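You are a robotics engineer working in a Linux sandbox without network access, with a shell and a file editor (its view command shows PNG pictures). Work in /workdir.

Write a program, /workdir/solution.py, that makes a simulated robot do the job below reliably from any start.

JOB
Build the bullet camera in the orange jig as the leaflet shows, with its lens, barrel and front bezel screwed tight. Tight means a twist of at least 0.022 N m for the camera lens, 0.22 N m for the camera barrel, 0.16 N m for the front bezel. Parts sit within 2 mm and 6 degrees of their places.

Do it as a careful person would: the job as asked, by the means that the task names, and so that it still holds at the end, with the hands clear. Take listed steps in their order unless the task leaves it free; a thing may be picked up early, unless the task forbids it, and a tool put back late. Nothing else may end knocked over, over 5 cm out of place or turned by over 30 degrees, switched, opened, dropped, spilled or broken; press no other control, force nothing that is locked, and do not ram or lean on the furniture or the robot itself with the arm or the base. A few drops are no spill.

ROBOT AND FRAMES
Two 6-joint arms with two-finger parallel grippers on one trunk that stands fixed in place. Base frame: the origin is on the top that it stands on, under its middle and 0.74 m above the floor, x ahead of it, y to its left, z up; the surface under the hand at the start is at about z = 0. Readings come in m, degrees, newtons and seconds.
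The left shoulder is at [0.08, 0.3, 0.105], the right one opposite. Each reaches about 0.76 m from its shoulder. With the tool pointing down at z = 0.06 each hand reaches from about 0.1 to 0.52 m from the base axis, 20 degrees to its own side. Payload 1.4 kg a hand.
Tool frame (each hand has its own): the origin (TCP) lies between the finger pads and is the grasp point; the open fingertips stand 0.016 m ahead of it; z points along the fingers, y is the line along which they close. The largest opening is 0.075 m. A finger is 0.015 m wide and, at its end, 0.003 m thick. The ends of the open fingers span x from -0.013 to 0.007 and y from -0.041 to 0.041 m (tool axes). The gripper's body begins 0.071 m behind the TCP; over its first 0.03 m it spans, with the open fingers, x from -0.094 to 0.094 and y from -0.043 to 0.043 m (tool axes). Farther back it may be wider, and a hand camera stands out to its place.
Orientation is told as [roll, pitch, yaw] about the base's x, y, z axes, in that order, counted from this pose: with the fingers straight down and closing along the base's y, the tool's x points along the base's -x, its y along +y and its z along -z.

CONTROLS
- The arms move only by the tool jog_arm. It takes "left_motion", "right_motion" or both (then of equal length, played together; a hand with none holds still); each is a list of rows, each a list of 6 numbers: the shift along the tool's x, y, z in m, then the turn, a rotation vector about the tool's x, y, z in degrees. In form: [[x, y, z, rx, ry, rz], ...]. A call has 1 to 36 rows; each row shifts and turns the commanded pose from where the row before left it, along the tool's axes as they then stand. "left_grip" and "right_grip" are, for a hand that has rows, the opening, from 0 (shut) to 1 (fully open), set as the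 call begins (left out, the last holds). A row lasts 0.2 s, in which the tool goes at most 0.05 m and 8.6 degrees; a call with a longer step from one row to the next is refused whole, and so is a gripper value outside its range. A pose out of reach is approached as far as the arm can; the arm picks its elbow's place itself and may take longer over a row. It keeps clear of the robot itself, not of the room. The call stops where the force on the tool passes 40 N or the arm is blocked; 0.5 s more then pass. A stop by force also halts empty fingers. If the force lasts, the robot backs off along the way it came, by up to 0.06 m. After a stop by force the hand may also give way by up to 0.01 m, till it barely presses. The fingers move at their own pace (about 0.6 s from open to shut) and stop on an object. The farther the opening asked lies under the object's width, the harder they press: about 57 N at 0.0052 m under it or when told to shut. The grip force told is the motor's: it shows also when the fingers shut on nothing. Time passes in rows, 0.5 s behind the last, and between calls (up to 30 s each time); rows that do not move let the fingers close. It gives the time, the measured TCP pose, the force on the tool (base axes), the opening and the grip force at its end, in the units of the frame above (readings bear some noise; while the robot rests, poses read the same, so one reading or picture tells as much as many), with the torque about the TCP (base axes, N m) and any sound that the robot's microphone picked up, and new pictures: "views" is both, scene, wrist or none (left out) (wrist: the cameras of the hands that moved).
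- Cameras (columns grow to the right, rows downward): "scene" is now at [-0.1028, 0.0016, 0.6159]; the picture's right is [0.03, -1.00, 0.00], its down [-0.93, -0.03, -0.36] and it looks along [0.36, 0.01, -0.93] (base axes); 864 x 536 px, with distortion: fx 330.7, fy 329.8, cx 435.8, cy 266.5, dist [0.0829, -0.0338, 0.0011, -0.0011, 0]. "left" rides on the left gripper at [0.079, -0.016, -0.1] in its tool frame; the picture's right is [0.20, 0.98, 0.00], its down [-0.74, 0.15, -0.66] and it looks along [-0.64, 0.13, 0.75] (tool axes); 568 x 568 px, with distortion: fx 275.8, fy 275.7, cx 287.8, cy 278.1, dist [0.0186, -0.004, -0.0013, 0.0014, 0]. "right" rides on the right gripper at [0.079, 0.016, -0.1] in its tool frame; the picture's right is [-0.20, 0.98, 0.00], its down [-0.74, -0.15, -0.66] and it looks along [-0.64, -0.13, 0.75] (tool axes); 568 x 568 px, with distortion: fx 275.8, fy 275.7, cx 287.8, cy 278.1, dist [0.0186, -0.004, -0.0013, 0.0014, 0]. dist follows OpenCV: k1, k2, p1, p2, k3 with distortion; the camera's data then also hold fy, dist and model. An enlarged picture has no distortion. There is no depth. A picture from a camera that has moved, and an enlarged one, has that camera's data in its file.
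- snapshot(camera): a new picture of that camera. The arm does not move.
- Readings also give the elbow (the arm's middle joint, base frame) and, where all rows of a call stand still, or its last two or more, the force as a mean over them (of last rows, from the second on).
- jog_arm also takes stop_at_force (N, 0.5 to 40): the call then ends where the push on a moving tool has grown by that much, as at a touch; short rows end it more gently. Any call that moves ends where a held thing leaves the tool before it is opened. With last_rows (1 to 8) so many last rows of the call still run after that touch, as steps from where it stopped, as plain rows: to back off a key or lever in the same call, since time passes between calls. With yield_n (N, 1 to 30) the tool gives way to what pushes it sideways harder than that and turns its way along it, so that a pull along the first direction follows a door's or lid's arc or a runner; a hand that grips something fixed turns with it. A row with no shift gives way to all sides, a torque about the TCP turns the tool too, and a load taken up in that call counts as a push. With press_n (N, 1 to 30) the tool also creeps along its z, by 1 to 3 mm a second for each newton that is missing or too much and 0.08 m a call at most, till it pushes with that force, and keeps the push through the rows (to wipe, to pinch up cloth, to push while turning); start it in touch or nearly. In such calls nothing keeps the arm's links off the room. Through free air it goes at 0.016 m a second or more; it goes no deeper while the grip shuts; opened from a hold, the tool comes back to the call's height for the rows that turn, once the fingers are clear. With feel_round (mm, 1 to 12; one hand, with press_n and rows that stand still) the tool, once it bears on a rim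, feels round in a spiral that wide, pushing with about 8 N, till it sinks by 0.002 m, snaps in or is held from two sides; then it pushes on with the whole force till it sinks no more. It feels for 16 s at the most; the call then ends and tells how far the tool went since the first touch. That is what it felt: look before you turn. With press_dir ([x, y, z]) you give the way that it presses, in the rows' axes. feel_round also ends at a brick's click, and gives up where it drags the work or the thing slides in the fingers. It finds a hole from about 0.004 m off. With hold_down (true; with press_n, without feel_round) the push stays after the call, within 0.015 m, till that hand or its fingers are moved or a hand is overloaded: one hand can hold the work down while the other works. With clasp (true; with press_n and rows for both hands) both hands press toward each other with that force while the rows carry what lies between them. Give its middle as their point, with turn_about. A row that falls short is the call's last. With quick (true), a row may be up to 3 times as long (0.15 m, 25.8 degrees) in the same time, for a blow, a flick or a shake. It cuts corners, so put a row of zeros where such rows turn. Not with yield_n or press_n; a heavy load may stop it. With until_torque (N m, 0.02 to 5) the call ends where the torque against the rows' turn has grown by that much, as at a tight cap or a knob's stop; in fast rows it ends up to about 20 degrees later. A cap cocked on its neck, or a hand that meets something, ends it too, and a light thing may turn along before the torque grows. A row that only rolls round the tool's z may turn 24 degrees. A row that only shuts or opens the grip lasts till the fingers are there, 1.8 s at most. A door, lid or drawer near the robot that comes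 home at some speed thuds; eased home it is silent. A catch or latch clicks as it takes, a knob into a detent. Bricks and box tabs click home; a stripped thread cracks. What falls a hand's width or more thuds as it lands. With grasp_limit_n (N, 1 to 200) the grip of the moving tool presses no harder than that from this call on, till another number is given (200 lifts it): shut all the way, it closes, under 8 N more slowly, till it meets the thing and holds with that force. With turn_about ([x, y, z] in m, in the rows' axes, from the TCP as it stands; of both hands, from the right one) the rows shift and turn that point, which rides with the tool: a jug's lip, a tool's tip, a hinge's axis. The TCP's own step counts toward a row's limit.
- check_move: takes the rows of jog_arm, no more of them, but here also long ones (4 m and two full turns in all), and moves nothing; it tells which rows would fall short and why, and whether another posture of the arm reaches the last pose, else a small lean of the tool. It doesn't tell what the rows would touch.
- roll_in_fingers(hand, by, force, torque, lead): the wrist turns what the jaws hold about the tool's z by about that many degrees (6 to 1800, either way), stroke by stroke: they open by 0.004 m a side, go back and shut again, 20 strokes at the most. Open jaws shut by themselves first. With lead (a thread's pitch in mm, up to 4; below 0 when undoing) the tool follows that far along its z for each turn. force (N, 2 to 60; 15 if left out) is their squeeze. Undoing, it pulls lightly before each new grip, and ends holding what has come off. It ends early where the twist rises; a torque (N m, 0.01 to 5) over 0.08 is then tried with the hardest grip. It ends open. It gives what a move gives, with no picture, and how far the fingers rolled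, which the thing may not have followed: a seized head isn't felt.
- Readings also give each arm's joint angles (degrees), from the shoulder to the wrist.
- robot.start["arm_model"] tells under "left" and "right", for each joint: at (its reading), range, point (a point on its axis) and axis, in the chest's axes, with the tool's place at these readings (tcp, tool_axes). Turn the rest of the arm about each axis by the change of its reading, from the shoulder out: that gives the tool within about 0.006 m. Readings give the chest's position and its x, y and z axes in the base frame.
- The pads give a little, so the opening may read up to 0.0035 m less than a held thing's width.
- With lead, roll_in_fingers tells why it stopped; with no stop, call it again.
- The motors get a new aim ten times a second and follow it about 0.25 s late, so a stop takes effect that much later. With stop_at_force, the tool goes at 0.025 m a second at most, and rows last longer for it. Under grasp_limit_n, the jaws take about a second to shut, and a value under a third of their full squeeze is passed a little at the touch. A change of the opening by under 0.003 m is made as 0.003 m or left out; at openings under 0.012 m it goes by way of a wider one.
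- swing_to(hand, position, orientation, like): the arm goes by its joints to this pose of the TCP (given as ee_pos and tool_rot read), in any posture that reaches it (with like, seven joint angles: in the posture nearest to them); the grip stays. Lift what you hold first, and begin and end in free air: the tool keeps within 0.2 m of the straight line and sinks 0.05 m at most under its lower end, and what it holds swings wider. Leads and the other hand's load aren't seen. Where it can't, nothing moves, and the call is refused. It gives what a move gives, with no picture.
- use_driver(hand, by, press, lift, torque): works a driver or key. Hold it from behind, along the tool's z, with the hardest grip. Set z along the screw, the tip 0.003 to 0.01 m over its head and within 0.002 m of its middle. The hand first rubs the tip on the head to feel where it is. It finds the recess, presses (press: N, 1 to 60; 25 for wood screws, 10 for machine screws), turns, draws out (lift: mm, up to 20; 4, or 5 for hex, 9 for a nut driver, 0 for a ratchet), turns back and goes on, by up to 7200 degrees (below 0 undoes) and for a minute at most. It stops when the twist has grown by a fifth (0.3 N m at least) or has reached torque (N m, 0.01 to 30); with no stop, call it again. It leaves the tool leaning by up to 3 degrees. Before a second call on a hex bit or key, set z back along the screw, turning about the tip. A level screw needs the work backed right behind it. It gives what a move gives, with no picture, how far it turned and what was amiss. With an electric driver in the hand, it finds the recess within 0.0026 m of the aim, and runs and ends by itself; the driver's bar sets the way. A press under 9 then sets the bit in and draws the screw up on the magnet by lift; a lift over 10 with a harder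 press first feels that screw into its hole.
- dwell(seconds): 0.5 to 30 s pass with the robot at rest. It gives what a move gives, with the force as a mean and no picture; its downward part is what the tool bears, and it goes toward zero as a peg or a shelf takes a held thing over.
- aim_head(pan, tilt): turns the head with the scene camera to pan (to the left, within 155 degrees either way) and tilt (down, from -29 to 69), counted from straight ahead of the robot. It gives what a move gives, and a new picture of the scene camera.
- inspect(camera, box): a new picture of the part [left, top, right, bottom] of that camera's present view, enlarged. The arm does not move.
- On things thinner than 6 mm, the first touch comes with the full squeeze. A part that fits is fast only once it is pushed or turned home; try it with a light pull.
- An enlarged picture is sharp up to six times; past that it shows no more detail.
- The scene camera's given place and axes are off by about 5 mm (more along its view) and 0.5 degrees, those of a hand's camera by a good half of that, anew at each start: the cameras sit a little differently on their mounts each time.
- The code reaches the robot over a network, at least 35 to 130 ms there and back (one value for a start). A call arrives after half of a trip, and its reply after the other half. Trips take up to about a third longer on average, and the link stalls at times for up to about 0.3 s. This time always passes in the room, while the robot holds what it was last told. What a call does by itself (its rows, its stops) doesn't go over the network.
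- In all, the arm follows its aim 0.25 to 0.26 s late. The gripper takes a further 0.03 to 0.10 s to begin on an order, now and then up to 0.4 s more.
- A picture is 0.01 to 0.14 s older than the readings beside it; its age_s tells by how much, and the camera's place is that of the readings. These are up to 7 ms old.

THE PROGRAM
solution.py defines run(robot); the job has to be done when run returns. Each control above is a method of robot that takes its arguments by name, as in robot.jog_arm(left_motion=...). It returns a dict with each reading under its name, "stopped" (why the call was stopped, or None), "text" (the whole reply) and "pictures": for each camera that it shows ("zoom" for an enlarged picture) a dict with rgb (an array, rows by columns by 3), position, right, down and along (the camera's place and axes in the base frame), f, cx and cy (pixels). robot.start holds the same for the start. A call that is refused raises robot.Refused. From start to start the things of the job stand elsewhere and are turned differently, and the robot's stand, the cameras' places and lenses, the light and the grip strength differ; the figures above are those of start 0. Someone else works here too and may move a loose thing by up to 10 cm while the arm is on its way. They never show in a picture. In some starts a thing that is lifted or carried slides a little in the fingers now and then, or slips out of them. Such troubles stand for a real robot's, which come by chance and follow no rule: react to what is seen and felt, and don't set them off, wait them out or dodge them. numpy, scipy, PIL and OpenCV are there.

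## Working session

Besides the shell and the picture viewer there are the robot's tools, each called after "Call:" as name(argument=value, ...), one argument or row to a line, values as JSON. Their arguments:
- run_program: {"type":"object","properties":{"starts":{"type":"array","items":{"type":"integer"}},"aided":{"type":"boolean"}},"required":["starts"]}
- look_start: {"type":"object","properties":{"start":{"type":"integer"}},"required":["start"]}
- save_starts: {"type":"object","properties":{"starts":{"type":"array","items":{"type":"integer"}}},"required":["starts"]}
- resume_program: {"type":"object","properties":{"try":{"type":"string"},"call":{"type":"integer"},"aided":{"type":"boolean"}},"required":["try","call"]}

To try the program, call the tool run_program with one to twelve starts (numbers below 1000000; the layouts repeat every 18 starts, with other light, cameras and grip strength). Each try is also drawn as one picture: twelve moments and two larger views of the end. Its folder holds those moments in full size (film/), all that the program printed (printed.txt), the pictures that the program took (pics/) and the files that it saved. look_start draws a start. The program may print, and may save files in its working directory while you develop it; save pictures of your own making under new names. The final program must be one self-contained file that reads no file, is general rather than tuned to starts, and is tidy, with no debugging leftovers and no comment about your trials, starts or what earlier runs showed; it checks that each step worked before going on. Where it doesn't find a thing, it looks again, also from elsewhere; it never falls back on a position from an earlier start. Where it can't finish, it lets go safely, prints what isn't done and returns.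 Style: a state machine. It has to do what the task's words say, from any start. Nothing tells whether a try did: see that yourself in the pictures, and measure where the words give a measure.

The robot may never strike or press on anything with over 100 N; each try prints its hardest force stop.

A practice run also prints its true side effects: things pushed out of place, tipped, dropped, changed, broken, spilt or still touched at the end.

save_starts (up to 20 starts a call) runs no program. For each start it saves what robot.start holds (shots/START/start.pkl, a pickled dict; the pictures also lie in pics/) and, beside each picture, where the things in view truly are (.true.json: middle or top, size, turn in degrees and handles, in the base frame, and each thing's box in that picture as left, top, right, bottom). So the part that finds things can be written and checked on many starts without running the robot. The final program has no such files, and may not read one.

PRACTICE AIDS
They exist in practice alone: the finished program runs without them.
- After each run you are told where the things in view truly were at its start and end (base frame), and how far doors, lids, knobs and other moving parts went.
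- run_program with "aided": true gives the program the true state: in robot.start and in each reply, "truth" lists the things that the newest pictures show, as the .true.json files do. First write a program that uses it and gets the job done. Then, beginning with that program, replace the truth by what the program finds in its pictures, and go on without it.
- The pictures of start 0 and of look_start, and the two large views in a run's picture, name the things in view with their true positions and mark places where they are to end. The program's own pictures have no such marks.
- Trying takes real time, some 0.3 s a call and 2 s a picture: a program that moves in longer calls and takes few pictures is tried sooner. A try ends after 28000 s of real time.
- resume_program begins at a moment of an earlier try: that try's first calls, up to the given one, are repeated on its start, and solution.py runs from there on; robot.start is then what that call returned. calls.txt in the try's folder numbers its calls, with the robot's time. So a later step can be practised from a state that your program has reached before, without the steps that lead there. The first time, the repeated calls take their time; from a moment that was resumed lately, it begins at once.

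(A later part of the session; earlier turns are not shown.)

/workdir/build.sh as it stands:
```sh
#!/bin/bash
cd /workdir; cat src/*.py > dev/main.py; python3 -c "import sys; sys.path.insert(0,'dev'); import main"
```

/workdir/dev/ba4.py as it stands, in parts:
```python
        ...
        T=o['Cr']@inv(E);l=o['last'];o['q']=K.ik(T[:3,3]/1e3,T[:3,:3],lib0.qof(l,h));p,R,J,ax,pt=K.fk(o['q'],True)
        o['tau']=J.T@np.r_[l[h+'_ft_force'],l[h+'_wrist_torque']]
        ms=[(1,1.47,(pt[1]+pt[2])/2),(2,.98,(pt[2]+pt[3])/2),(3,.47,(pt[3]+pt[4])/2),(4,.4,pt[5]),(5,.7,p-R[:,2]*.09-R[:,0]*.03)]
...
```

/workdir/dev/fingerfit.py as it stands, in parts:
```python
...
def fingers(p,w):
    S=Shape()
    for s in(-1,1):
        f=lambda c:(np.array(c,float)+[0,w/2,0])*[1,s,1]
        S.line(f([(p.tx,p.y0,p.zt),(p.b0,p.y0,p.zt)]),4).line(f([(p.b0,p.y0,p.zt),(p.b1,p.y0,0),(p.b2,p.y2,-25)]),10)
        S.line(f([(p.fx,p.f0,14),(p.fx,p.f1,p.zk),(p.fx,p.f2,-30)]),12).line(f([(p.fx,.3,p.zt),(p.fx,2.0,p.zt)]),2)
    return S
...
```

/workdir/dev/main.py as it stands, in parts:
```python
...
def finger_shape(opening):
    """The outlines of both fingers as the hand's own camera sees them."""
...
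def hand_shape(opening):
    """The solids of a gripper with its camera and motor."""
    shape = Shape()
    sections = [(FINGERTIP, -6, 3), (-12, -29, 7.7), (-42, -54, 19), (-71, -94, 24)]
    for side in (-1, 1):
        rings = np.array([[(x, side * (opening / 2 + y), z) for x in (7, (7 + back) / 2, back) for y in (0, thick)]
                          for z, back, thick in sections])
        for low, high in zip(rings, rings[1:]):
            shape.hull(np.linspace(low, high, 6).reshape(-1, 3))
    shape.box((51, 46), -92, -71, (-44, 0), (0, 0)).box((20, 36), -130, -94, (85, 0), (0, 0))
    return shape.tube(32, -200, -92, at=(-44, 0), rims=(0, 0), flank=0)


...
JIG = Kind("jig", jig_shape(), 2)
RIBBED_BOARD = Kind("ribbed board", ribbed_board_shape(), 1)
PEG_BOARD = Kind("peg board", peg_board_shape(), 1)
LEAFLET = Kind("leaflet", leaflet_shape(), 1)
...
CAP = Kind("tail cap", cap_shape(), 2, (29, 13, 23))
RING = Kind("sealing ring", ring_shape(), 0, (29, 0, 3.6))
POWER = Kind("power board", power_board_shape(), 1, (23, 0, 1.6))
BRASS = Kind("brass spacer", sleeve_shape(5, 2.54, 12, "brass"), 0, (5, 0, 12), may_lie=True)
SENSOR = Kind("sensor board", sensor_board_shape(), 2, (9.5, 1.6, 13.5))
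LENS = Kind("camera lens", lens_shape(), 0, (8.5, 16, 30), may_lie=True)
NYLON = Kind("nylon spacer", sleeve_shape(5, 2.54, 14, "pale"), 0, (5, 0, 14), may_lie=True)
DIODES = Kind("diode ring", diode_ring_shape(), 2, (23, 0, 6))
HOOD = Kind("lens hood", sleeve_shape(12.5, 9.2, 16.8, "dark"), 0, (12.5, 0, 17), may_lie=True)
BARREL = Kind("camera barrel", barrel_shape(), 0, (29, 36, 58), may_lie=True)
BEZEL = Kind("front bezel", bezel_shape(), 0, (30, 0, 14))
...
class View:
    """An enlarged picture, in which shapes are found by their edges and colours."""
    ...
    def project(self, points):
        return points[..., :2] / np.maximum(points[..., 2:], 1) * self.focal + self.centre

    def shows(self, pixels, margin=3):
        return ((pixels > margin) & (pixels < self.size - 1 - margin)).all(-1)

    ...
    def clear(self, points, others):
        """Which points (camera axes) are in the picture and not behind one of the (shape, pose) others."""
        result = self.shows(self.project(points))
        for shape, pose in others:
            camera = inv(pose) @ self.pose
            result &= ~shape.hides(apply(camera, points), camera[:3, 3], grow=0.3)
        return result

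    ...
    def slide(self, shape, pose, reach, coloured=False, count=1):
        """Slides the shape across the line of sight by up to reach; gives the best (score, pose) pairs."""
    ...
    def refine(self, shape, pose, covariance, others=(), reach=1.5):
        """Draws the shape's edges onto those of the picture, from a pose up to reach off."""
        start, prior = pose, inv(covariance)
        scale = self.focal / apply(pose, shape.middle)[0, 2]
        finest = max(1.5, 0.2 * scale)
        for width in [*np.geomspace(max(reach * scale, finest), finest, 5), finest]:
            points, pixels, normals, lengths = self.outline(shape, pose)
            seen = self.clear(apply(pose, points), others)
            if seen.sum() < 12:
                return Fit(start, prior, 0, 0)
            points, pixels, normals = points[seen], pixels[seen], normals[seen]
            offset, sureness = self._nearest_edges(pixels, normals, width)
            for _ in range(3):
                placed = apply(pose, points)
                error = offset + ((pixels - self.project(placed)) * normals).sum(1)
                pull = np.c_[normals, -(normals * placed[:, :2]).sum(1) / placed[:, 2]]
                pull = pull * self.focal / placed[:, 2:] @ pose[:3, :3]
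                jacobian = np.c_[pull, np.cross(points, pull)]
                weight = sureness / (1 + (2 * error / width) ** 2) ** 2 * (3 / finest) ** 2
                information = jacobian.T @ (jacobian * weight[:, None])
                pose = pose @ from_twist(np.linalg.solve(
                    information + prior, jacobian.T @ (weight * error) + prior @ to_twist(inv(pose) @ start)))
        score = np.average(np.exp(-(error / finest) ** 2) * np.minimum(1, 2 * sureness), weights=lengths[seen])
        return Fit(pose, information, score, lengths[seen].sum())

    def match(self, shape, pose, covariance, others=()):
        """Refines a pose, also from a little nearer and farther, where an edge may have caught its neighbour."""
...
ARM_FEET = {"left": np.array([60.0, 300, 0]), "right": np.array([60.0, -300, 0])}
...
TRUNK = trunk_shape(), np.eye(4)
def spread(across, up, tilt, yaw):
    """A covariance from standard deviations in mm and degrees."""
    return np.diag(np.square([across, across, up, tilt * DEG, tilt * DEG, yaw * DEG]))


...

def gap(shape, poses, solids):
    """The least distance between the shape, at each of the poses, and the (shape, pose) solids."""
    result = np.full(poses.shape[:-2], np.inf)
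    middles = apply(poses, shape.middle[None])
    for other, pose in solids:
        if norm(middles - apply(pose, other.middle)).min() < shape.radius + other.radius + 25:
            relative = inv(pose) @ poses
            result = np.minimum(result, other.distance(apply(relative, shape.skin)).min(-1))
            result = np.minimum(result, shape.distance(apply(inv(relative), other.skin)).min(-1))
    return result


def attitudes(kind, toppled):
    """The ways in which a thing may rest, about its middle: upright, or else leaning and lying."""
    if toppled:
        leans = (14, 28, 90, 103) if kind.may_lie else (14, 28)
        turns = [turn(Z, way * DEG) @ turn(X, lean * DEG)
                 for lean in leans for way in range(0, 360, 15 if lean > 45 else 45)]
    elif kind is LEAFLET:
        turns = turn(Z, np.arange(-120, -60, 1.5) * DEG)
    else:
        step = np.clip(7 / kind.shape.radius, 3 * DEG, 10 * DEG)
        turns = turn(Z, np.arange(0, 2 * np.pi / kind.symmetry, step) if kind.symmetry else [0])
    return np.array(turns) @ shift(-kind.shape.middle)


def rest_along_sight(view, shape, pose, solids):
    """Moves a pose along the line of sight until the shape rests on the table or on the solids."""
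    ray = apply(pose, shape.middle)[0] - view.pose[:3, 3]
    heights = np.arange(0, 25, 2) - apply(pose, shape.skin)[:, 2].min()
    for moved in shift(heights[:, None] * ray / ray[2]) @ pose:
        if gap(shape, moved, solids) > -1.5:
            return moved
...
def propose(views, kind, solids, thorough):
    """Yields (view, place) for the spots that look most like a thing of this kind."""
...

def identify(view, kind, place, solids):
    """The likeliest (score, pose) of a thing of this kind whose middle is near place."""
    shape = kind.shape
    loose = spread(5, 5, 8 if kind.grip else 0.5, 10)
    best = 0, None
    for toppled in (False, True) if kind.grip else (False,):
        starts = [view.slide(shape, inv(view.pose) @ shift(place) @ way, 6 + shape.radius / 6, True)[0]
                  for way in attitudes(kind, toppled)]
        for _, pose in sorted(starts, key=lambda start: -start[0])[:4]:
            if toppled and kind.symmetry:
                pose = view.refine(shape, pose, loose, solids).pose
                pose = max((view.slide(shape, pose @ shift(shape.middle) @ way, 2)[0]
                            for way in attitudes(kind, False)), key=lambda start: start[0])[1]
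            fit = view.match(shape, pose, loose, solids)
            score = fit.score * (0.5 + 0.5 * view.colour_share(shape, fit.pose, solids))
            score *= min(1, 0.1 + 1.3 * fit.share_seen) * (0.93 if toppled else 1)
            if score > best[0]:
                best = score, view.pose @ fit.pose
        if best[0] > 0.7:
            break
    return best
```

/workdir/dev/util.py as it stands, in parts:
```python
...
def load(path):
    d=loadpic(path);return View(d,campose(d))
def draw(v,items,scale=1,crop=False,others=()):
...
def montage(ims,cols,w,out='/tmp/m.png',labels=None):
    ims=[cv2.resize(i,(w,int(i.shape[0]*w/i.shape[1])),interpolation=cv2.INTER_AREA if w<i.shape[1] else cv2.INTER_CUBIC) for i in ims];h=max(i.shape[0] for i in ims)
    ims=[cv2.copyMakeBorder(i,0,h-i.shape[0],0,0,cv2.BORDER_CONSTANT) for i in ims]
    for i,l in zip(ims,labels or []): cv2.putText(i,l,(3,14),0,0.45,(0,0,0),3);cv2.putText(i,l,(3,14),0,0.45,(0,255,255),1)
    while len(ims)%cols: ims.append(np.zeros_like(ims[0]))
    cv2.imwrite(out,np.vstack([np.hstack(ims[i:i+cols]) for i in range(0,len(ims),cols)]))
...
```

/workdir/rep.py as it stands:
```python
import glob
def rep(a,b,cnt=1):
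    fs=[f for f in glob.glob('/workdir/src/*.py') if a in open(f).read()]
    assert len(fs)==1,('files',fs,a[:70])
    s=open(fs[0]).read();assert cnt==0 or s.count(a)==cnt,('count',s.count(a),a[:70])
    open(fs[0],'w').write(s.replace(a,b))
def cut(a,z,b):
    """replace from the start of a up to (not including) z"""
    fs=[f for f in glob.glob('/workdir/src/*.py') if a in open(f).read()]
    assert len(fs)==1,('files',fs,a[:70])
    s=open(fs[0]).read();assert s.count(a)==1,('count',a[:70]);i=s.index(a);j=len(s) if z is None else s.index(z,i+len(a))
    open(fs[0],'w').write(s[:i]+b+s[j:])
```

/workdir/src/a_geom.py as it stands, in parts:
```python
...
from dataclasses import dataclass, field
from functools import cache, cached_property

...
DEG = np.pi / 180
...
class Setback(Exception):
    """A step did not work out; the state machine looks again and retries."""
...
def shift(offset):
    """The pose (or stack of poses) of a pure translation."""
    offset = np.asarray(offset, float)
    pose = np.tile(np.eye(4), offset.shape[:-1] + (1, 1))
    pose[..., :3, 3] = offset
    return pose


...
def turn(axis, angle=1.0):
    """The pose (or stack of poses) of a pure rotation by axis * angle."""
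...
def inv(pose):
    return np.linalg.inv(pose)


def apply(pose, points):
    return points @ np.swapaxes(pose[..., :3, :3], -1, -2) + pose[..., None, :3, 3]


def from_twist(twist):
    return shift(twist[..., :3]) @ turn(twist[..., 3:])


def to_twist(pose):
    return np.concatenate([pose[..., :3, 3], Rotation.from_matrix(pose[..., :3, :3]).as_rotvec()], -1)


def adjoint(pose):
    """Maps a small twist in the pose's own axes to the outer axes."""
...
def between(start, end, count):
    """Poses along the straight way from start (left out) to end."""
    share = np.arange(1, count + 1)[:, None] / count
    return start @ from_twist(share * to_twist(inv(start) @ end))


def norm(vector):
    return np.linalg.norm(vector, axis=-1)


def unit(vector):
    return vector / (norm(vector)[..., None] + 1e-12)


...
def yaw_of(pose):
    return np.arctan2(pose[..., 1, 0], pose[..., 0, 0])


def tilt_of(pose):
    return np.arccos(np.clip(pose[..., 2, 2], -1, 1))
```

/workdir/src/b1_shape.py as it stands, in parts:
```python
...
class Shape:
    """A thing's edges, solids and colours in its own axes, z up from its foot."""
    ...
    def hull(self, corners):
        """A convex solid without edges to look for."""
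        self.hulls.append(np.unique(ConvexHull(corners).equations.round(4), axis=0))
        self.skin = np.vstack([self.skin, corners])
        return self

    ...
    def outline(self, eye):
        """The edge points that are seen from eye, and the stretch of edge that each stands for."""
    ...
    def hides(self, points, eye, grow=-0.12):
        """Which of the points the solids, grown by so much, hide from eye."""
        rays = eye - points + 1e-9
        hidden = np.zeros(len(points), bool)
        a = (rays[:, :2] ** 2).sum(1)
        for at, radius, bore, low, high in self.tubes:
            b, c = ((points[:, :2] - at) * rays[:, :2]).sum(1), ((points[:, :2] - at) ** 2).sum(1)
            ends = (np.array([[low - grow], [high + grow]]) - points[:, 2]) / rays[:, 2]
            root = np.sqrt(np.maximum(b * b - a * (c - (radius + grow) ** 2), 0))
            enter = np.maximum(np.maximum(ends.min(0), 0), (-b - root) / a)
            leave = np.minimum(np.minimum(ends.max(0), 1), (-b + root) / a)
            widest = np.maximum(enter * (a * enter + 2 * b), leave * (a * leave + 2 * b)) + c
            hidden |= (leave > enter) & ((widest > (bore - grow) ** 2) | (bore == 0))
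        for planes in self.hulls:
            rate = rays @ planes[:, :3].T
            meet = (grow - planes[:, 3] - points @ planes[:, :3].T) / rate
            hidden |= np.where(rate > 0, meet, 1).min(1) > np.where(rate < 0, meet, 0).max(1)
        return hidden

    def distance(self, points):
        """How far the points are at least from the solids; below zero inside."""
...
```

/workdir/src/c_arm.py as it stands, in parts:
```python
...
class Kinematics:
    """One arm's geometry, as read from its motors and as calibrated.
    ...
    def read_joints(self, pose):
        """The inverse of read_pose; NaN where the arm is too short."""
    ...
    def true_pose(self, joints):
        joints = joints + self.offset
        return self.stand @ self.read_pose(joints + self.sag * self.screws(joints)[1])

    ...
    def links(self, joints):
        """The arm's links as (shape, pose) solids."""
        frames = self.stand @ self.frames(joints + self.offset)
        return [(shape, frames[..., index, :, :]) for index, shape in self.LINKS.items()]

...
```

```bash
cd /workdir && python3 - <<'E'
from rep import *
rep("""        for shape, pose in others:
            camera = inv(pose) @ self.pose
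            result &= ~shape.hides(apply(camera, points), camera[:3, 3], grow=0.3)
        return result""","""        return result & in_sight(apply(self.pose, points), self.pose[:3, 3], others)""")
rep("        result = self.shows(self.project(points))\n        return result &","        return self.shows(self.project(points)) &")
rep("""        score = np.average(np.exp(-(error / finest) ** 2) * np.minimum(1, 2 * sureness), weights=lengths[seen])
""","""        # Creases within the silhouette often don't show, so they count less.
        behind = [apply(inv(pose), 2 * (placed + side * np.c_[normals, 0 * error])) for side in (-0.4, 0.4)]
        crease = shape.hides(behind[0], inv(pose)[:3, 3]) & shape.hides(behind[1], inv(pose)[:3, 3])
        score = np.average(np.exp(-(error / finest) ** 2) * np.minimum(1, 2 * sureness),
                           weights=lengths[seen] * np.where(crease, 0.4, 1))
""")
rep("""    shape.box((51, 46), -92, -71, (-44, 0), (0, 0)).box((20, 36), -130, -94, (85, 0), (0, 0))
""","""    camera = Shape().box((16, 34), -16, 16).skin
    shape.hull(apply(shift([88, 0, -112]) @ turn(Y, -41 * DEG), camera)).box((51, 46), -92, -71, (-44, 0), (0, 0))
""")
cut("def gap(shape, poses, solids)","def attitudes","")
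s=open('src/b1_shape.py').read().rstrip()+'''


def gap(shape, poses, solids):
    """The least distance, up to 30, between the shape at each of the poses and the (shape, pose) solids."""
    stack = poses.reshape(-1, 4, 4)
    result = np.full(len(stack), 30.0)
    middles = apply(stack, shape.middle[None])[:, 0]
    for other, pose in solids:
        near = other.distance(apply(inv(pose), middles)) < shape.radius + result
        near[near] = shape.distance(apply(inv(stack[near]) @ pose, other.middle[None])[:, 0]) < other.radius + 30
        if near.any():
            relative = inv(pose) @ stack[near]
            result[near] = np.min([result[near], other.distance(apply(relative, shape.skin)).min(1),
                                   shape.distance(apply(inv(relative), other.skin)).min(1)], axis=0)
    return result.reshape(poses.shape[:-2])


def in_sight(points, eye, solids):
    """Which of the points none of the (shape, pose) solids hides from eye."""
    result = np.ones(len(points), bool)
    rays = unit(points - eye)
    for shape, pose in solids:
        toward = pose[:3, :3] @ shape.middle + pose[:3, 3] - eye
        near = result & (toward @ toward - (rays @ toward) ** 2 < shape.radius ** 2)
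        if near.any():
            # The rays begin in front of the camera's own housing.
            lens = eye + 20 * unit(rays[near].mean(0))
            result[near] = ~shape.hides(apply(inv(pose), points[near]), apply(inv(pose), lens)[0], grow=0.4)
    return result

'''
open('src/b1_shape.py','w').write(s)
rep("""            # The rays begin in front of the camera's own housing.
            lens = eye + 20 * unit(rays[near].mean(0))
            result[near] = ~shape.hides(apply(inv(pose), points[near]), apply(inv(pose), lens)[0], grow=0.4)""",
"""            result[near] = ~shape.hides(apply(inv(pose), points[near]), apply(inv(pose), eye)[0], grow=0.4)""")
rep("""        for planes in self.hulls:
            rate =""","""        for planes in self.hulls:
            if (planes @ [*eye, 1]).max() < 12:
                continue  # A camera's own housing hides nothing.
            rate =""")
E
cat > src/f_belief.py <<'E'

# ---------------------------------------------------------------- estimation

@dataclass
class Guess:
    """A pose, and the twist in its own axes by which it follows each of the filter's unknowns."""
    pose: np.ndarray
    slopes: np.ndarray

    def __matmul__(self, other):
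        return Guess(self.pose @ other.pose, adjoint(inv(other.pose)) @ self.slopes + other.slopes)

    def inverse(self):
        return Guess(inv(self.pose), -adjoint(self.pose) @ self.slopes)


class Belief:
    """One Kalman filter over the cameras' mounts, the arms' errors and the things' poses."""
    SIZE = 6 * 28

    def __init__(self):
        self.unknowns = []
        self.covariance = np.zeros((self.SIZE, self.SIZE))

    def certain(self, pose):
        return Guess(pose, np.zeros((6, self.SIZE)))

    def doubt(self, guess):
        return guess.slopes @ self.covariance @ guess.slopes.T

    def surprise(self, guess, measured, noise):
        """By how many standard deviations a measured pose misses the guess."""
        miss = to_twist(inv(guess.pose) @ measured)
        return np.sqrt(miss @ np.linalg.solve(self.doubt(guess) + noise, miss))

    def observe(self, predict, measured, noise):
        """Takes in a measured pose; predict() gives the guess of it."""
        before = [unknown.value.copy() for unknown in self.unknowns]
        change = np.zeros(self.SIZE)
        for _ in range(3):
            guess = predict()
            gain = self.covariance @ guess.slopes.T @ inv(self.doubt(guess) + noise)
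            change = gain @ (to_twist(inv(guess.pose) @ measured) + guess.slopes @ change)
            for unknown, value in zip(self.unknowns, before):
                step = change[unknown.span]
                unknown.value[:] = value + step if value.ndim == 1 else value @ from_twist(step)
        keep = np.eye(self.SIZE) - gain @ guess.slopes
        self.covariance = keep @ self.covariance @ keep.T + gain @ noise @ gain.T


class Unknown:
    """Six of the filter's unknowns: a pose or a vector, which the filter changes in place."""

    def __init__(self, belief, value, covariance):
        self.belief, self.value = belief, value
        self.span = slice(6 * len(belief.unknowns), 6 * len(belief.unknowns) + 6)
        self.slopes = np.eye(belief.SIZE)[self.span]
        belief.unknowns.append(self)
        self.loosen(covariance)

    def guess(self):
        return Guess(self.value.copy(), self.slopes)

    def loosen(self, covariance):
        self.belief.covariance[self.span, self.span] += covariance

    def become(self, guess, covariance):
        """Takes the value of a guess, with its doubt and some more."""
        mapping = np.eye(self.belief.SIZE)
        mapping[self.span] = guess.slopes
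        self.belief.covariance = mapping @ self.belief.covariance @ mapping.T
        self.value[:] = guess.pose
        self.loosen(covariance)


class Thing:
    """A fixture or a part. Its unknown is its pose on its carrier: a hand, another thing or the table (None)."""

    def __init__(self, belief, kind):
        self.kind, self.shape = kind, kind.shape
        self.unknown = Unknown(belief, np.eye(4), 0)
        self.carrier = None
        self.found = False

    def guess(self):
        return self.carrier.guess() @ self.unknown.guess() if self.carrier else self.unknown.guess()

    @property
    def pose(self):
        return self.guess().pose

    @property
    def middle(self):
        return apply(self.pose, self.shape.middle)[0]

    def put(self, pose, covariance):
        self.carrier, self.found = None, True
        self.unknown.become(self.unknown.belief.certain(pose), covariance)

    def pass_to(self, carrier, covariance):
        self.unknown.become(carrier.guess().inverse() @ self.guess() if carrier else self.guess(), covariance)
        self.carrier = carrier

E
cat > src/g_hand.py <<'E'

# ---------------------------------------------------------------- the robot

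class Link:
    """Calls the robot and keeps its latest readings."""

    def __init__(self, robot):
        self.robot = robot
        self.readings = dict(robot.start)

    def __call__(self, control, **arguments):
        try:
            reply = getattr(self.robot, control)(**arguments)
        except self.robot.Refused as refusal:
            raise Setback(f"{control} was refused: {refusal}") from refusal
        self.readings.update(reply)
        return reply


def pose_of_picture(picture):
    axes = np.column_stack([picture["right"], picture["down"], picture["along"]])
    return shift(1000 * np.array(picture["position"])) @ turn(Rotation.from_matrix(axes).as_rotvec())


class Camera:
    """A camera on a carrier, the head or a hand, with a mount that is only roughly known."""

    def __init__(self, link, name, carrier, mount):
        self.link, self.name, self.carrier, self.mount = link, name, carrier, mount
        self.lens = link.robot.start["pictures"][name]
        self.size = np.array(self.lens["rgb"].shape[1::-1])

    def guess(self):
        return self.carrier.guess() @ self.mount.guess()

    def pixels(self, points):
        points = apply(inv(self.guess().pose), points)
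        flat = np.clip(points[:, :2] / np.maximum(points[:, 2:], 1), -1.3, 1.3)
        square = (flat ** 2).sum(1, keepdims=True)
        first, second = self.lens.get("dist", (0, 0))[:2]
        return flat * (1 + first * square + second * square ** 2) * self.lens["f"] + [self.lens["cx"], self.lens["cy"]]

    def look(self, points):
        """An enlarged picture that takes in the points."""
        pixels = np.clip(self.pixels(points), 0, self.size)
        half = self.size / 2 * np.clip((np.ptp(pixels, axis=0) / self.size).max(), 1 / 6, 1)
        middle = np.clip((pixels.min(0) + pixels.max(0)) / 2, half, self.size - half)
        box = np.rint([*(middle - half), *(middle + half)]).astype(int).tolist()
        return View(self.link("inspect", camera=self.name, box=box)["pictures"]["zoom"], self.guess().pose)


class Head:
    def __init__(self, link, belief):
        self.link, self.belief = link, belief
        self.pose = pose_of_picture(link.robot.start["pictures"]["scene"])
        self.camera = Camera(link, "scene", self, Unknown(belief, np.eye(4), spread(5, 9, 0.5, 0.5)))

    def guess(self):
        return self.belief.certain(self.pose)

    def aim(self, pan, tilt):
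        self.pose = pose_of_picture(self.link("aim_head", pan=pan, tilt=tilt)["pictures"]["scene"])
        self.camera.mount.loosen(spread(0.5, 0.5, 0.1, 0.1))


class Hand:
    """One arm with its gripper and camera. Poses are true ones; joint angles are as read."""
    WIDEST = 75
    # What the arm's calibration leaves unexplained, and over what travel that changes.
    WOBBLE, WOBBLE_TRAVEL = spread(0.6, 0.6, 0.17, 0.17), 200

    def __init__(self, link, belief, side):
        self.link, self.side = link, side
        self.outward = 1 if side == "left" else -1
        self.arm = Kinematics(ARM_FEET[side])
        self.stand = Unknown(belief, self.arm.stand, spread(10, 4, 0.7, 1))
        self.offset = Unknown(belief, self.arm.offset, np.diag(np.square([1, 1, 1.5, 3, 3, 2])) * DEG ** 2)
        self.arm.sag[:] = np.array([0, 0.0004, 0.0004, 0.01, 0.008, 0]) * DEG
        self.sag = Unknown(belief, self.arm.sag, np.diag(np.square([0, 0.001, 0.002, 0.003, 0.003, 0])) * DEG ** 2)
        self.wobble = Unknown(belief, np.eye(4), self.WOBBLE)
        mount = inv(self.read_pose) @ pose_of_picture(link.robot.start["pictures"][side])
        self.camera = Camera(link, side, self, Unknown(belief, mount, spread(2.2, 4, 0.25, 0.25)))
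        self.aim = self.read_pose
        self.load = None

    def reading(self, name):
        return np.array(self.link.readings[f"{self.side}_{name}"], float)

    @property
    def read_pose(self):
        turning = Rotation.from_euler("xyz", self.reading("tool_rot"), degrees=True).as_rotvec()
        return shift(1000 * self.reading("ee_pos")) @ turn(turning) @ turn(Y, np.pi)

    @property
    def joints(self):
        return self.arm.read_joints(self.read_pose)

    @property
    def opening(self):
        return 1000 * float(self.reading("width"))

    @property
    def shape(self):
        return hand_shape(round(self.opening))

    @property
    def pose(self):
        return self.arm.true_pose(self.joints) @ self.wobble.value

    def guess(self):
        pose = self.arm.true_pose(self.joints)
        screws, levers = self.arm.screws(self.joints + self.arm.offset)
        slopes = (adjoint(self.arm.stand) @ self.stand.slopes
                  + screws.T @ (self.offset.slopes + levers[:, None] * self.sag.slopes))
        return Guess(pose, adjoint(inv(pose)) @ slopes) @ self.wobble.guess()

    def solids(self):
        return [(self.shape, self.pose)] + self.arm.links(self.joints)

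    def joints_for(self, poses):
        return self.arm.joints_for(poses @ inv(self.wobble.value))

    def _jog(self, aims, **options):
        """Sends the rows that lead through the aims; tells why they were cut short, if they were."""
        rows, before = [], self.read_pose
        for aim in aims:
            step = to_twist(inv(self.aim) @ aim)
            row = np.r_[np.round(step[:3] / 1000, 4), np.round(step[3:] / DEG, 2)]
            self.aim = self.aim @ from_twist(np.r_[row[:3] * 1000, row[3:] * DEG])
            rows.append(row.tolist())
        reply = self.link("jog_arm", **{f"{self.side}_motion": rows}, **options)
        moved = to_twist(inv(before) @ self.read_pose)
        keep = np.exp(-(norm(moved[:3]) + 100 * norm(moved[3:])) / self.WOBBLE_TRAVEL)
        self.wobble.become(Guess(from_twist(keep * to_twist(self.wobble.value)), keep * self.wobble.slopes),
                           (1 - keep ** 2) * self.WOBBLE)
        reason = reply["stopped"] or ("out of reach" if "out of reach" in reply["text"] else None)
        if reason:
            self.aim = self.read_pose
        return reason

    def follow(self, path, pace=35, rest=0, **options):
        """Moves through the joint angles of path, at pace mm a row, and then rests for so many rows."""
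        fine = np.concatenate([path[:1]] + [np.linspace(a, b, 21)[1:] for a, b in zip(path, path[1:])])
        poses = self.arm.read_pose(fine)
        steps = to_twist(inv(poses[:-1]) @ poses[1:])
        effort = np.maximum(norm(steps[:, :3]) / pace, norm(steps[:, 3:]) / (min(pace, 7) * DEG))
        effort = np.r_[0, np.cumsum(effort + 1e-6)]
        marks = np.linspace(0, effort[-1], int(effort[-1]) + 2)[1:]
        aims = list(self.arm.read_pose(np.column_stack([np.interp(marks, effort, angles) for angles in fine.T])))
        aims += aims[-1:] * rest
        for first in range(0, len(aims), 36):
            reason = self._jog(aims[first:first + 36], **options)
            if reason:
                return reason
        return None

    def glide(self, *poses, pace=8, **options):
        """Moves straight from pose to pose."""
        path = [self.arm.read_joints(self.aim)]
        for pose in poses:
            start = self.arm.true_pose(path[-1]) @ self.wobble.value
            path.extend(self.joints_for(between(start, pose, 1 + int(norm(pose[:3, 3] - start[:3, 3]) / 8))))
        if not np.isfinite(path).all():
            raise Setback("a pose is out of reach")
        return self.follow(np.clip(path, *self.arm.LIMITS), pace, **options)

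    def error(self, pose):
        """How far the tool is from the pose, in base axes."""
        return self.pose[:3, 3] - pose[:3, 3]

    def settle(self, pose, tolerance=0.3, tries=6):
        """Corrects the aim until the tool, free in the air, has truly come to the pose."""
        self.glide(pose, rest=1)
        for _ in range(tries):
            if norm(self.error(pose)) < tolerance:
                break
            self.aim = self.aim @ from_twist(0.5 * to_twist(inv(self.aim) @ self.read_pose))
            self.glide(pose, rest=1)

    def grip(self, opening, force=200):
        share = float(np.clip(opening / self.WIDEST, 0, 1))
        self._jog([self.aim] * 2, grasp_limit_n=force, **{f"{self.side}_grip": share})

E
cat > src/h_scene.py <<'E'

# ---------------------------------------------------------------- what is where

class Scene:
    """The things on the table and the robot among them, kept up to date by looking."""
    # Large and distinct things are sought first, so that they can't be taken for the small ones.
    KINDS = (LEAFLET, JIG, RIBBED_BOARD, PEG_BOARD, BARREL, CAP, RING, POWER, DIODES, SENSOR, BEZEL,
             HOOD, LENS, BRASS, BRASS, NYLON, NYLON)

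    def __init__(self, robot):
        self.link, self.belief = Link(robot), Belief()
        self.head = Head(self.link, self.belief)
        self.hands = [Hand(self.link, self.belief, side) for side in ARM_FEET]
        self.things = [Thing(self.belief, kind) for kind in self.KINDS]

    def the(self, kind):
        return next(thing for thing in self.things if thing.kind is kind)

    def solids(self, *without):
        """The (shape, pose) of everything known but these things and hands."""
        return ([TRUNK] + [solid for hand in self.hands if hand not in without for solid in hand.solids()]
                + [(thing.shape, thing.pose) for thing in self.things if thing.found and thing not in without])

    def _measure(self, view, shape, predict, others, reach=0):
        """Fits a shape near its predicted pose in the camera's axes; gives the fit and its noise."""
        guess = predict()
        doubt = self.belief.doubt(guess)
        reach = max(reach, 3 * np.sqrt(np.trace(doubt[:3, :3])))
        loose = 9 * doubt + spread(1, 1, 1, 1)
        fits = [view.match(shape, pose, loose, others)
                for pose in [guess.pose] + [pose for _, pose in view.slide(shape, guess.pose, min(reach, 60), count=2)]]
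        fit = max(fits, key=lambda fit: fit.score * min(1, 4 * fit.share_seen) + 0.03 * (fit is fits[0]))
        eye = inv(fit.pose)[:3, 3]
        noise = 4 * inv(fit.information + inv(spread(100, 100, 300, 300)))
        noise[:3, :3] += np.outer(eye, eye) * 0.007 ** 2 + np.eye(3) * (0.1 ** 2 + eye @ eye * 3e-4 ** 2)
        about_middle = adjoint(shift(shape.middle))
        return fit, noise + about_middle @ spread(0, 0, 0.2 + 8 / shape.radius, 0.2) @ about_middle.T

    def sight(self, camera, view, thing, least=0.45, reach=0):
        """Measures a thing in a view. Tells whether it is there, or None if too little of it is in sight."""
        def predict():
            return camera.guess().inverse() @ thing.guess()

        view.pose = camera.guess().pose
        others = self.solids(thing)
        points, _, _, lengths = view.outline(thing.shape, predict().pose)
        if lengths[view.clear(apply(predict().pose, points), others)].sum() < 0.2:
            return None
        fit, noise = self._measure(view, thing.shape, predict, others, reach)
        if fit.score < least or fit.share_seen < 0.15:
            return False
        if self.belief.surprise(predict(), fit.pose, noise) > 5.5:
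            if fit.score < least + 0.1 or thing.kind is JIG:
                return False
            thing.unknown.loosen(spread(5, 3, 5, 10) if thing.kind.grip else spread(5, 0, 0, 3))
        self.belief.observe(predict, fit.pose, noise)
        return True

    def look(self, camera, *things, margin=8, **options):
        """Takes one picture of the things and measures them; tells for each whether it is there."""
        points = np.vstack([apply(thing.pose, thing.shape.skin) for thing in things])
        view = camera.look(np.vstack([points + margin * way for way in (X, -X, Y, -Y)]))
        return [self.sight(camera, view, thing, **options) for thing in things]

    def look_at_fingers(self, hand):
        """Measures where a hand's camera sits, by the outlines of its own fingers."""
        shape = finger_shape(hand.opening)

        def predict():
            return hand.camera.mount.guess().inverse()

        view = hand.camera.look(apply(hand.pose, 1.2 * shape.skin))
        fit, noise = self._measure(view, shape, predict, ())
        if fit.score > 0.8 and self.belief.surprise(predict(), fit.pose, noise) < 5:
            self.belief.observe(predict, fit.pose, noise)
            return True
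        return False

    def tiles(self):
        """Pictures from the head that cover the work area."""
        return [self.head.camera.look(np.array([[x, y - 250, 0], [x, y + 250, 0]]))
                for x in (130, 400) for y in (-340, 0, 310)]

    def find(self, thing, camera, views, thorough=False):
        """Seeks a thing in the views and looks closely at the likeliest spots; tells whether it was found."""
        kind, solids = thing.kind, self.solids(thing)
        best = 0, None, None
        for view, place in islice(propose(views, kind, solids, thorough), 6 if thorough else 3):
            if kind is not LEAFLET:
                view = camera.look(place + (thing.shape.radius + 12) * np.array([X, -X, Y, -Y]))
            best = max(best, (*identify(view, kind, place, solids), view), key=lambda hit: hit[0])
            if best[0] > 0.68:
                break
        score, pose, view = best
        if score < (0.42 if thorough else 0.58):
            return False
        if not kind.grip or tilt_of(pose) < 4 * DEG:
            pose = shift(pose[:3, 3]) @ turn(Z, yaw_of(pose))
        rested = rest_along_sight(view, thing.shape, pose, solids if kind.grip else ())
        thing.put(pose if rested is None else rested, spread(8, 2.5, 4, 5) if kind.grip else spread(10, 0.1, 0.05, 3))
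        self.sight(camera, view, thing, least=0.35)
        return True

    def survey(self):
        """Seeks from the head all the things whose place is not known."""
        camera, tiles = self.head.camera, self.tiles()
        overview = None
        for thing in self.things:
            if not thing.found:
                if not thing.kind.grip:
                    overview = overview or [camera.look(np.array([[100, -450, 0], [100, 450, 0], [700, 0, 260]]))]
                views = tiles if thing.kind.grip else overview
                self.find(thing, camera, views) or self.find(thing, camera, views, thorough=True)

E
sed -i 's/^from functools import cache, cached_property/from functools import cache, cached_property\nfrom itertools import islice/' src/a_geom.py; ./build.sh
cat > dev/hooks.py <<'E'
"""dev only: logging by wrapping the program's methods"""
from util import *
import builtins,traceback
cv2.setNumThreads(1)
G=type('G',(),dict(n=0,pic=0,f=None,scene=None,truth={},t0=time.time(),last=None,save=True))
def L(*a):
    if G.f is None: G.f=open('log.txt','w');os.makedirs('fit',exist_ok=True)
    print('[%d]'%G.n,*a,file=G.f,flush=True)
def P(T): return '%s t%.1f y%.1f'%(T[:3,3].round(1),tilt_of(T)/DEG,yaw_of(T)/DEG)
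def wrapm(cls,name):
    def deco(f):
        old=getattr(cls,name);setattr(cls,name,lambda *a,**k:f(old,*a,**k))
    return deco
@wrapm(Link,'__call__')
def _(old,s,control,**k):
    r=old(s,control,**k);G.n+=1
    if control=='jog_arm':
        h='left' if 'left_motion' in k else 'right'
        ex=[l for l in r['text'].split('\n') if l and not l.startswith(('left_','right_','chest','head','t:')) and 'allow' not in l]
        L(' jog',h[0],len(k[h+'_motion']),{a:(round(b,2) if isinstance(b,float) else b) for a,b in k.items() if 'motion' not in a} or '','F',r[h+'_ft_force'],r[h+'_wrist_torque'],'w%.1f'%(r[h+'_width']*1e3),r[h+'_grip_force'],'t',r['t'],r['stopped'] or '',ex or '')
    if 'truth' in r:
        G.truth={}
        for t in r['truth']: G.truth.setdefault(t['name'],[]).append(t)
    return r
def TR(name): return ' | '.join('%s t%s y%s'%((np.array(t['centre'])*1e3).round(0),t['tilt'],t['yaw']) for t in G.truth.get(name,[]))
@wrapm(Scene,'_measure')
def _(old,s,view,shape,predict,others,reach=0):
    fit,noise=old(s,view,shape,predict,others,reach);g=predict();G.last=(fit,s.belief.surprise(g,fit.pose,noise),(apply(fit.pose,shape.middle)-apply(g.pose,shape.middle))[0],others)
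    return fit,noise
def save(view,shape,pose,name,others=()):
    G.pic+=1
    if G.save:
        im=draw(view,[(shape,pose)],1,True,others);cv2.imwrite('fit/%03d_%s.jpg'%(G.pic,name.replace(' ','_')),im)
    return '#%d'%G.pic
@wrapm(Scene,'sight')
def _(old,s,camera,view,thing,*a,**k):
    G.last=None;r=old(s,camera,view,thing,*a,**k)
    if G.last:
        f,sur,d,o=G.last;L('  see',camera.name[0],thing.kind.name,r,'s%.2f v%.2f m%.1f'%(f.score,f.share_seen,sur),d.round(1),P(thing.pose),save(view,thing.shape,f.pose,thing.kind.name,o))
    return r
@wrapm(Scene,'look_at_fingers')
def _(old,s,hand):
    r=old(s,hand);f,sur,d,o=G.last;L('  fingers',hand.side,r,'s%.2f m%.1f'%(f.score,sur),d.round(1));return r
@wrapm(main,'identify')
def _(old,view,kind,place,solids):
    r=old(view,kind,place,solids);L('  id',kind.name,place.round(0),'%.2f'%r[0],(P(r[1])+' '+save(view,kind.shape,inv(view.pose)@r[1],'id_'+kind.name,solids)) if r[0] else '');return r
def say(*a): L('SAY',*a);builtins.print(*a)
main.print=say
E
cat > solution.py <<'E'
import sys; sys.path.insert(0,'/workdir/dev')
from hooks import *
def run(robot):
    s=Scene(robot)
    for h in s.hands:
        h.follow(np.array([h.joints,np.array([75*h.outward,-10,105,82,0,0])*DEG]))
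    s.head.aim(0,58)
    t=time.time();s.survey()
    L('time',time.time()-t)
    pickle.dump([(t.kind.name,t.found,t.pose,t.middle) for t in s.things],open('found.pkl','wb'))
E
python3 -c "
import sys;sys.path.insert(0,'dev')
from util import *
K=Kinematics(ARM_FEET['left']);T=shift([120,540,150])@turn(Z,75*DEG)@turn(Y,np.pi);print(K.read_joints(T)/DEG,K.read_pose(np.array([75,-10,105,82,0,0])*DEG))"
```

```text
[75.82  4.37 94.37 81.26  0.    0.82] [[ -0.26  -0.97   0.01 109.72]
 [ -0.96   0.26   0.05 485.55]
 [ -0.05   0.    -1.   161.13]
 [  0.     0.     0.     1.  ]]
```

Call:
run_program(
  starts=[0,2,7,12],
)

```text
start 0: the program ran to its end; ended at 48 s after 33 calls; force stops 0; side effects: none; picture: runs/012_start0/film.png
truly, at the start (base frame, m): tail cap middle [0.056, -0.112, 0.039], turned -115.0 degrees; sealing ring middle [0.245, 0.192, 0.018], turned -73.0 degrees; power board middle [0.19, 0.084, 0.021], turned -73.0 degrees; sensor board middle [0.108, 0.179, 0.012], turned -83.0 degrees; diode ring middle [0.27, 0.108, 0.019], turned -73.0 degrees; lens hood middle [0.152, -0.049, 0.009], turned 90.0 degrees; brass spacer middle [0.139, -0.129, 0.006], turned 50.0 degrees; nylon spacer middle [0.434, -0.064, 0.007], turned 65.0 degrees; brass spacer middle [0.164, -0.238, 0.006], turned 5.0 degrees; nylon spacer middle [0.302, -0.019, 0.007], turned 174.0 degrees; camera lens middle [0.299, -0.363, 0.008], turned -97.0 degrees; camera barrel middle [0.378, -0.411, 0.033], turned 67.0 degrees; front bezel middle [0.376, -0.181, 0.007], turned 25.0 degrees; blue relay middle [0.348, 0.39, 0.018], turned -82.0 degrees; output plug middle [0.26, 0.292, 0.019], turned -90.0 degrees; output plug middle [0.26, 0.334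, 0.019], turned -90.0 degrees
truly, at the end (base frame, m): tail cap middle [0.056, -0.112, 0.039], turned -115.0 degrees; sealing ring middle [0.245, 0.192, 0.018], turned -73.0 degrees; power board middle [0.19, 0.084, 0.021], turned -73.0 degrees; sensor board middle [0.108, 0.179, 0.012], turned -83.0 degrees; diode ring middle [0.27, 0.108, 0.019], turned -73.0 degrees; lens hood middle [0.152, -0.049, 0.009], turned 90.0 degrees; brass spacer middle [0.139, -0.129, 0.006], turned 50.0 degrees; nylon spacer middle [0.434, -0.064, 0.007], turned 65.0 degrees; brass spacer middle [0.164, -0.238, 0.006], turned 5.0 degrees; nylon spacer middle [0.302, -0.019, 0.007], turned 174.0 degrees; camera lens middle [0.299, -0.363, 0.008], turned -97.0 degrees; camera barrel middle [0.378, -0.411, 0.033], turned 67.0 degrees; front bezel middle [0.376, -0.181, 0.007], turned 25.0 degrees; pink fuse middle [0.196, 0.418, 0.017], turned -90.0 degrees; red fuse middle [0.196, 0.376, 0.017], turned -90.0 degrees; output plug middle [0.26, 0.418, 0.019], turned -90.0 degrees

start 2: the program ran to its end; ended at 48 s after 28 calls; force stops 0; side effects: none; picture: runs/012_start2/film.png
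truly, at the start (base frame, m): tail cap middle [0.417, -0.119, 0.039], turned 138.0 degrees; sealing ring middle [0.314, 0.253, 0.018], turned -105.0 degrees; power board middle [0.21, 0.19, 0.021], turned -105.0 degrees; sensor board middle [0.296, 0.049, 0.025], turned -22.0 degrees; diode ring middle [0.291, 0.168, 0.019], turned -105.0 degrees; lens hood middle [0.215, -0.324, 0.009], turned 140.0 degrees; brass spacer middle [0.459, 0.001, 0.006], turned 59.0 degrees; nylon spacer middle [0.455, -0.265, 0.007], turned 15.0 degrees; brass spacer middle [0.134, -0.118, 0.006], turned -22.0 degrees; nylon spacer middle [0.482, 0.056, 0.007], turned -96.0 degrees; camera lens middle [0.123, -0.184, 0.015], turned -74.0 degrees; camera barrel middle [0.381, -0.234, 0.033], turned 88.0 degrees; front bezel middle [0.385, -0.002, 0.007], turned 19.0 degrees; ribbed parts board middle [0.262, 0.221, 0.008], turned -105.0 degrees; output plug middle [0.31, 0.442, 0.019], turned -90.0 degrees; peg board middle [0.278, -0.16, 0.008], turned -90.0 degrees
truly, at the end (base frame, m): tail cap middle [0.417, -0.119, 0.039], turned 138.0 degrees; sealing ring middle [0.314, 0.253, 0.018], turned -105.0 degrees; power board middle [0.21, 0.19, 0.021], turned -105.0 degrees; sensor board middle [0.296, 0.049, 0.025], turned -22.0 degrees; diode ring middle [0.291, 0.168, 0.019], turned -105.0 degrees; lens hood middle [0.215, -0.324, 0.009], turned 140.0 degrees; brass spacer middle [0.459, 0.001, 0.006], turned 59.0 degrees; brass spacer middle [0.134, -0.118, 0.006], turned -22.0 degrees; nylon spacer middle [0.482, 0.056, 0.007], turned -96.0 degrees; camera lens middle [0.123, -0.184, 0.015], turned -74.0 degrees; camera barrel middle [0.381, -0.234, 0.033], turned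 88.0 degrees; front bezel middle [0.385, -0.002, 0.007], turned 19.0 degrees; purple fuse middle [0.246, 0.484, 0.017], turned -90.0 degrees; orange fuse middle [0.246, 0.442, 0.017], turned -90.0 degrees; fuse stand middle [0.278, 0.505, 0.008], turned -90.0 degrees; output plug middle [0.31, 0.484, 0.019], turned -90.0 degrees

start 7: the program ran to its end; ended at 79 s after 42 calls; force stops 0; side effects: none; picture: runs/012_start7/film.png
truly, at the start (base frame, m): tail cap middle [0.114, -0.035, 0.039], turned 127.0 degrees; sealing ring middle [0.34, 0.288, 0.018], turned -97.0 degrees; power board middle [0.245, 0.212, 0.021], turned -97.0 degrees; sensor board middle [0.141, 0.239, 0.007], turned 101.0 degrees; diode ring middle [0.328, 0.201, 0.019], turned -97.0 degrees; lens hood middle [0.184, 0.123, 0.009], turned -154.0 degrees; brass spacer middle [0.102, -0.178, 0.006], turned 74.0 degrees; nylon spacer middle [0.284, -0.298, 0.007], turned -70.0 degrees; brass spacer middle [0.157, -0.099, 0.006], turned -29.0 degrees; nylon spacer middle [0.226, 0.028, 0.017], turned 65.0 degrees; camera lens middle [0.165, -0.211, 0.008], turned -92.0 degrees; camera barrel middle [0.334, -0.229, 0.033], turned 95.0 degrees; front bezel middle [0.391, 0.048, 0.007], turned -101.0 degrees; ribbed parts board middle [0.292, 0.25, 0.008], turned -97.0 degrees; peg board middle [0.232, -0.161, 0.008], turned -94.0 degrees; white stock carton middle [0.618, 0.41, 0.04], turned -95.0 degrees
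truly, at the end (base frame, m): tail cap middle [0.114, -0.035, 0.039], turned 127.0 degrees; sealing ring middle [0.34, 0.288, 0.018], turned -97.0 degrees; power board middle [0.245, 0.212, 0.021], turned -97.0 degrees; sensor board middle [0.141, 0.239, 0.007], turned 101.0 degrees; diode ring middle [0.328, 0.201, 0.019], turned -97.0 degrees; lens hood middle [0.184, 0.123, 0.009], turned -154.0 degrees; brass spacer middle [0.102, -0.178, 0.006], turned 74.0 degrees; nylon spacer middle [0.284, -0.298, 0.007], turned -70.0 degrees; brass spacer middle [0.157, -0.099, 0.006], turned -29.0 degrees; nylon spacer middle [0.226, 0.028, 0.017], turned 65.0 degrees; camera lens middle [0.165, -0.211, 0.008], turned -92.0 degrees; camera barrel middle [0.334, -0.229, 0.033], turned 95.0 degrees; front bezel middle [0.391, 0.048, 0.007], turned -101.0 degrees; orange fuse middle [0.196, 0.442, 0.017], turned -90.0 degrees; fuse stand middle [0.228, 0.505, 0.008], turned -90.0 degrees; output plug middle [0.26, 0.484, 0.019], turned -90.0 degrees

start 12: the program ran to its end; ended at 54 s after 34 calls; force stops 0; side effects: none; picture: runs/012_start12/film.png
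truly, at the start (base frame, m): tail cap middle [0.371, -0.224, 0.039], turned -65.0 degrees; sealing ring middle [0.398, 0.278, 0.018], turned -109.0 degrees; power board middle [0.29, 0.221, 0.021], turned -109.0 degrees; sensor board middle [0.427, 0.073, 0.021], turned 75.0 degrees; diode ring middle [0.369, 0.194, 0.019], turned -109.0 degrees; lens hood middle [0.402, -0.012, 0.009], turned -19.0 degrees; brass spacer middle [0.452, -0.202, 0.006], turned 0.0 degrees; nylon spacer middle [0.479, 0.087, 0.007], turned -33.0 degrees; brass spacer middle [0.105, 0.032, 0.006], turned 148.0 degrees; nylon spacer middle [0.37, -0.05, 0.007], turned 24.0 degrees; camera lens middle [0.243, -0.187, 0.024], turned 94.0 degrees; camera barrel middle [0.433, -0.109, 0.033], turned -156.0 degrees; front bezel middle [0.412, 0.09, 0.007], turned 108.0 degrees; ribbed parts board middle [0.344, 0.25, 0.008], turned -109.0 degrees; output plug middle [0.31, 0.442, 0.019], turned -90.0 degrees; peg board middle [0.263, -0.135, 0.008], turned -86.0 degrees
truly, at the end (base frame, m): tail cap middle [0.371, -0.224, 0.039], turned -65.0 degrees; sealing ring middle [0.398, 0.278, 0.018], turned -109.0 degrees; power board middle [0.29, 0.221, 0.021], turned -109.0 degrees; sensor board middle [0.427, 0.073, 0.021], turned 75.0 degrees; diode ring middle [0.369, 0.194, 0.019], turned -109.0 degrees; lens hood middle [0.402, -0.012, 0.009], turned -19.0 degrees; brass spacer middle [0.452, -0.202, 0.006], turned 0.0 degrees; nylon spacer middle [0.479, 0.087, 0.007], turned -33.0 degrees; brass spacer middle [0.105, 0.032, 0.006], turned 148.0 degrees; nylon spacer middle [0.37, -0.05, 0.007], turned 24.0 degrees; camera lens middle [0.243, -0.187, 0.024], turned 94.0 degrees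; camera barrel middle [0.433, -0.109, 0.033], turned -156.0 degrees; front bezel middle [0.412, 0.09, 0.007], turned 108.0 degrees; purple fuse middle [0.246, 0.484, 0.017], turned -90.0 degrees; orange fuse middle [0.246, 0.442, 0.017], turned -90.0 degrees; fuse stand middle [0.278, 0.505, 0.008], turned -90.0 degrees
```

```bash
cd /workdir && rm -f /tmp/m.png; cat > dev/csurvey.py <<'E'
from util import *
import re
fs=[]
for d in sorted(glob.glob('/workdir/runs/%s_*'%sys.argv[1])):
    k=int(d.split('start')[1])%18;tr=json.load(open(f'/workdir/shots/{k}/pics/000_scene.true.json'))['things']
    for l in pickle.load(open(f'/workdir/runs/010_start{k}/log.pkl','rb')): tr+=l[2].get('truth',[])
    for c in('left','right'): tr+=json.load(open(f'/workdir/shots/{k}/pics/000_{c}.true.json'))['things']
    log=open(d+'/log.txt').read();out=[];done=set()
    for n,f,T,m in pickle.load(open(d+'/found.pkl','rb')):
        C=np.array([t['centre'] for t in tr if t['name'].replace(' parts','')==n]).reshape(-1,3)*1e3
        e=norm(C-m).min() if len(C) else 0;S=re.findall(r'id %s \[.*?\] (\S+) .*#(\d+)'%n,log)
        out.append('%s %s%s'%(n.replace('camera ','').replace('lens h','h')[:3],'' if n in done else ','.join(s[0][2:] for s in S),'' if f and e<30 else ' !!!'+('' if f else 'none')))
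        if n not in done: fs+=[g for s in S if .45<float(s[0])<.68 and 'board' not in n[-5:] for g in glob.glob(d+'/fit/%03d_*'%int(s[1]))]
        done.add(n)
    print(k,log.split()[-1][:4],' '.join(out))
montage([cv2.imread(f) for f in fs[:24]],8,220,labels=[f.split('start')[1].replace('/fit/',' ') for f in fs])
E
python3 dev/csurvey.py 012
```

```text
0 113. lea 95 jig 85 rib 77 peg 83 bar 62,48,29 tai 82 sea 66,17,18 pow 80 dio 85 sen 87 fro 83 hoo 89 len 68,49,61 !!! bra 69,76 bra  nyl 82,38,76 nyl 
12 125. lea 91 jig 78 rib 71 peg 84 bar 74 tai 81 sea 48,15,17,77 pow 69 dio 87 sen 73 fro 76 hoo 93 len 65,46,32 bra 84,61,41 bra  nyl 83,77 nyl 
2 108. lea 98 jig 63,32,32 rib 79 peg 82 bar 76 tai 76 sea 79 pow 74 dio 91 sen 79 fro 85 hoo 95 len 73 bra 87,71 bra  nyl 77,85 nyl 
7 170. lea 98 jig 91 rib 73 peg 80 bar 72 tai 72 sea 83 pow 76 dio 89 sen 84 fro 80 hoo 89 len 50,56,36,43,64,63,26,24,26 !!! bra 71,58,57,42,60,49,56,48,52,42 bra  nyl 81,91 nyl 
```

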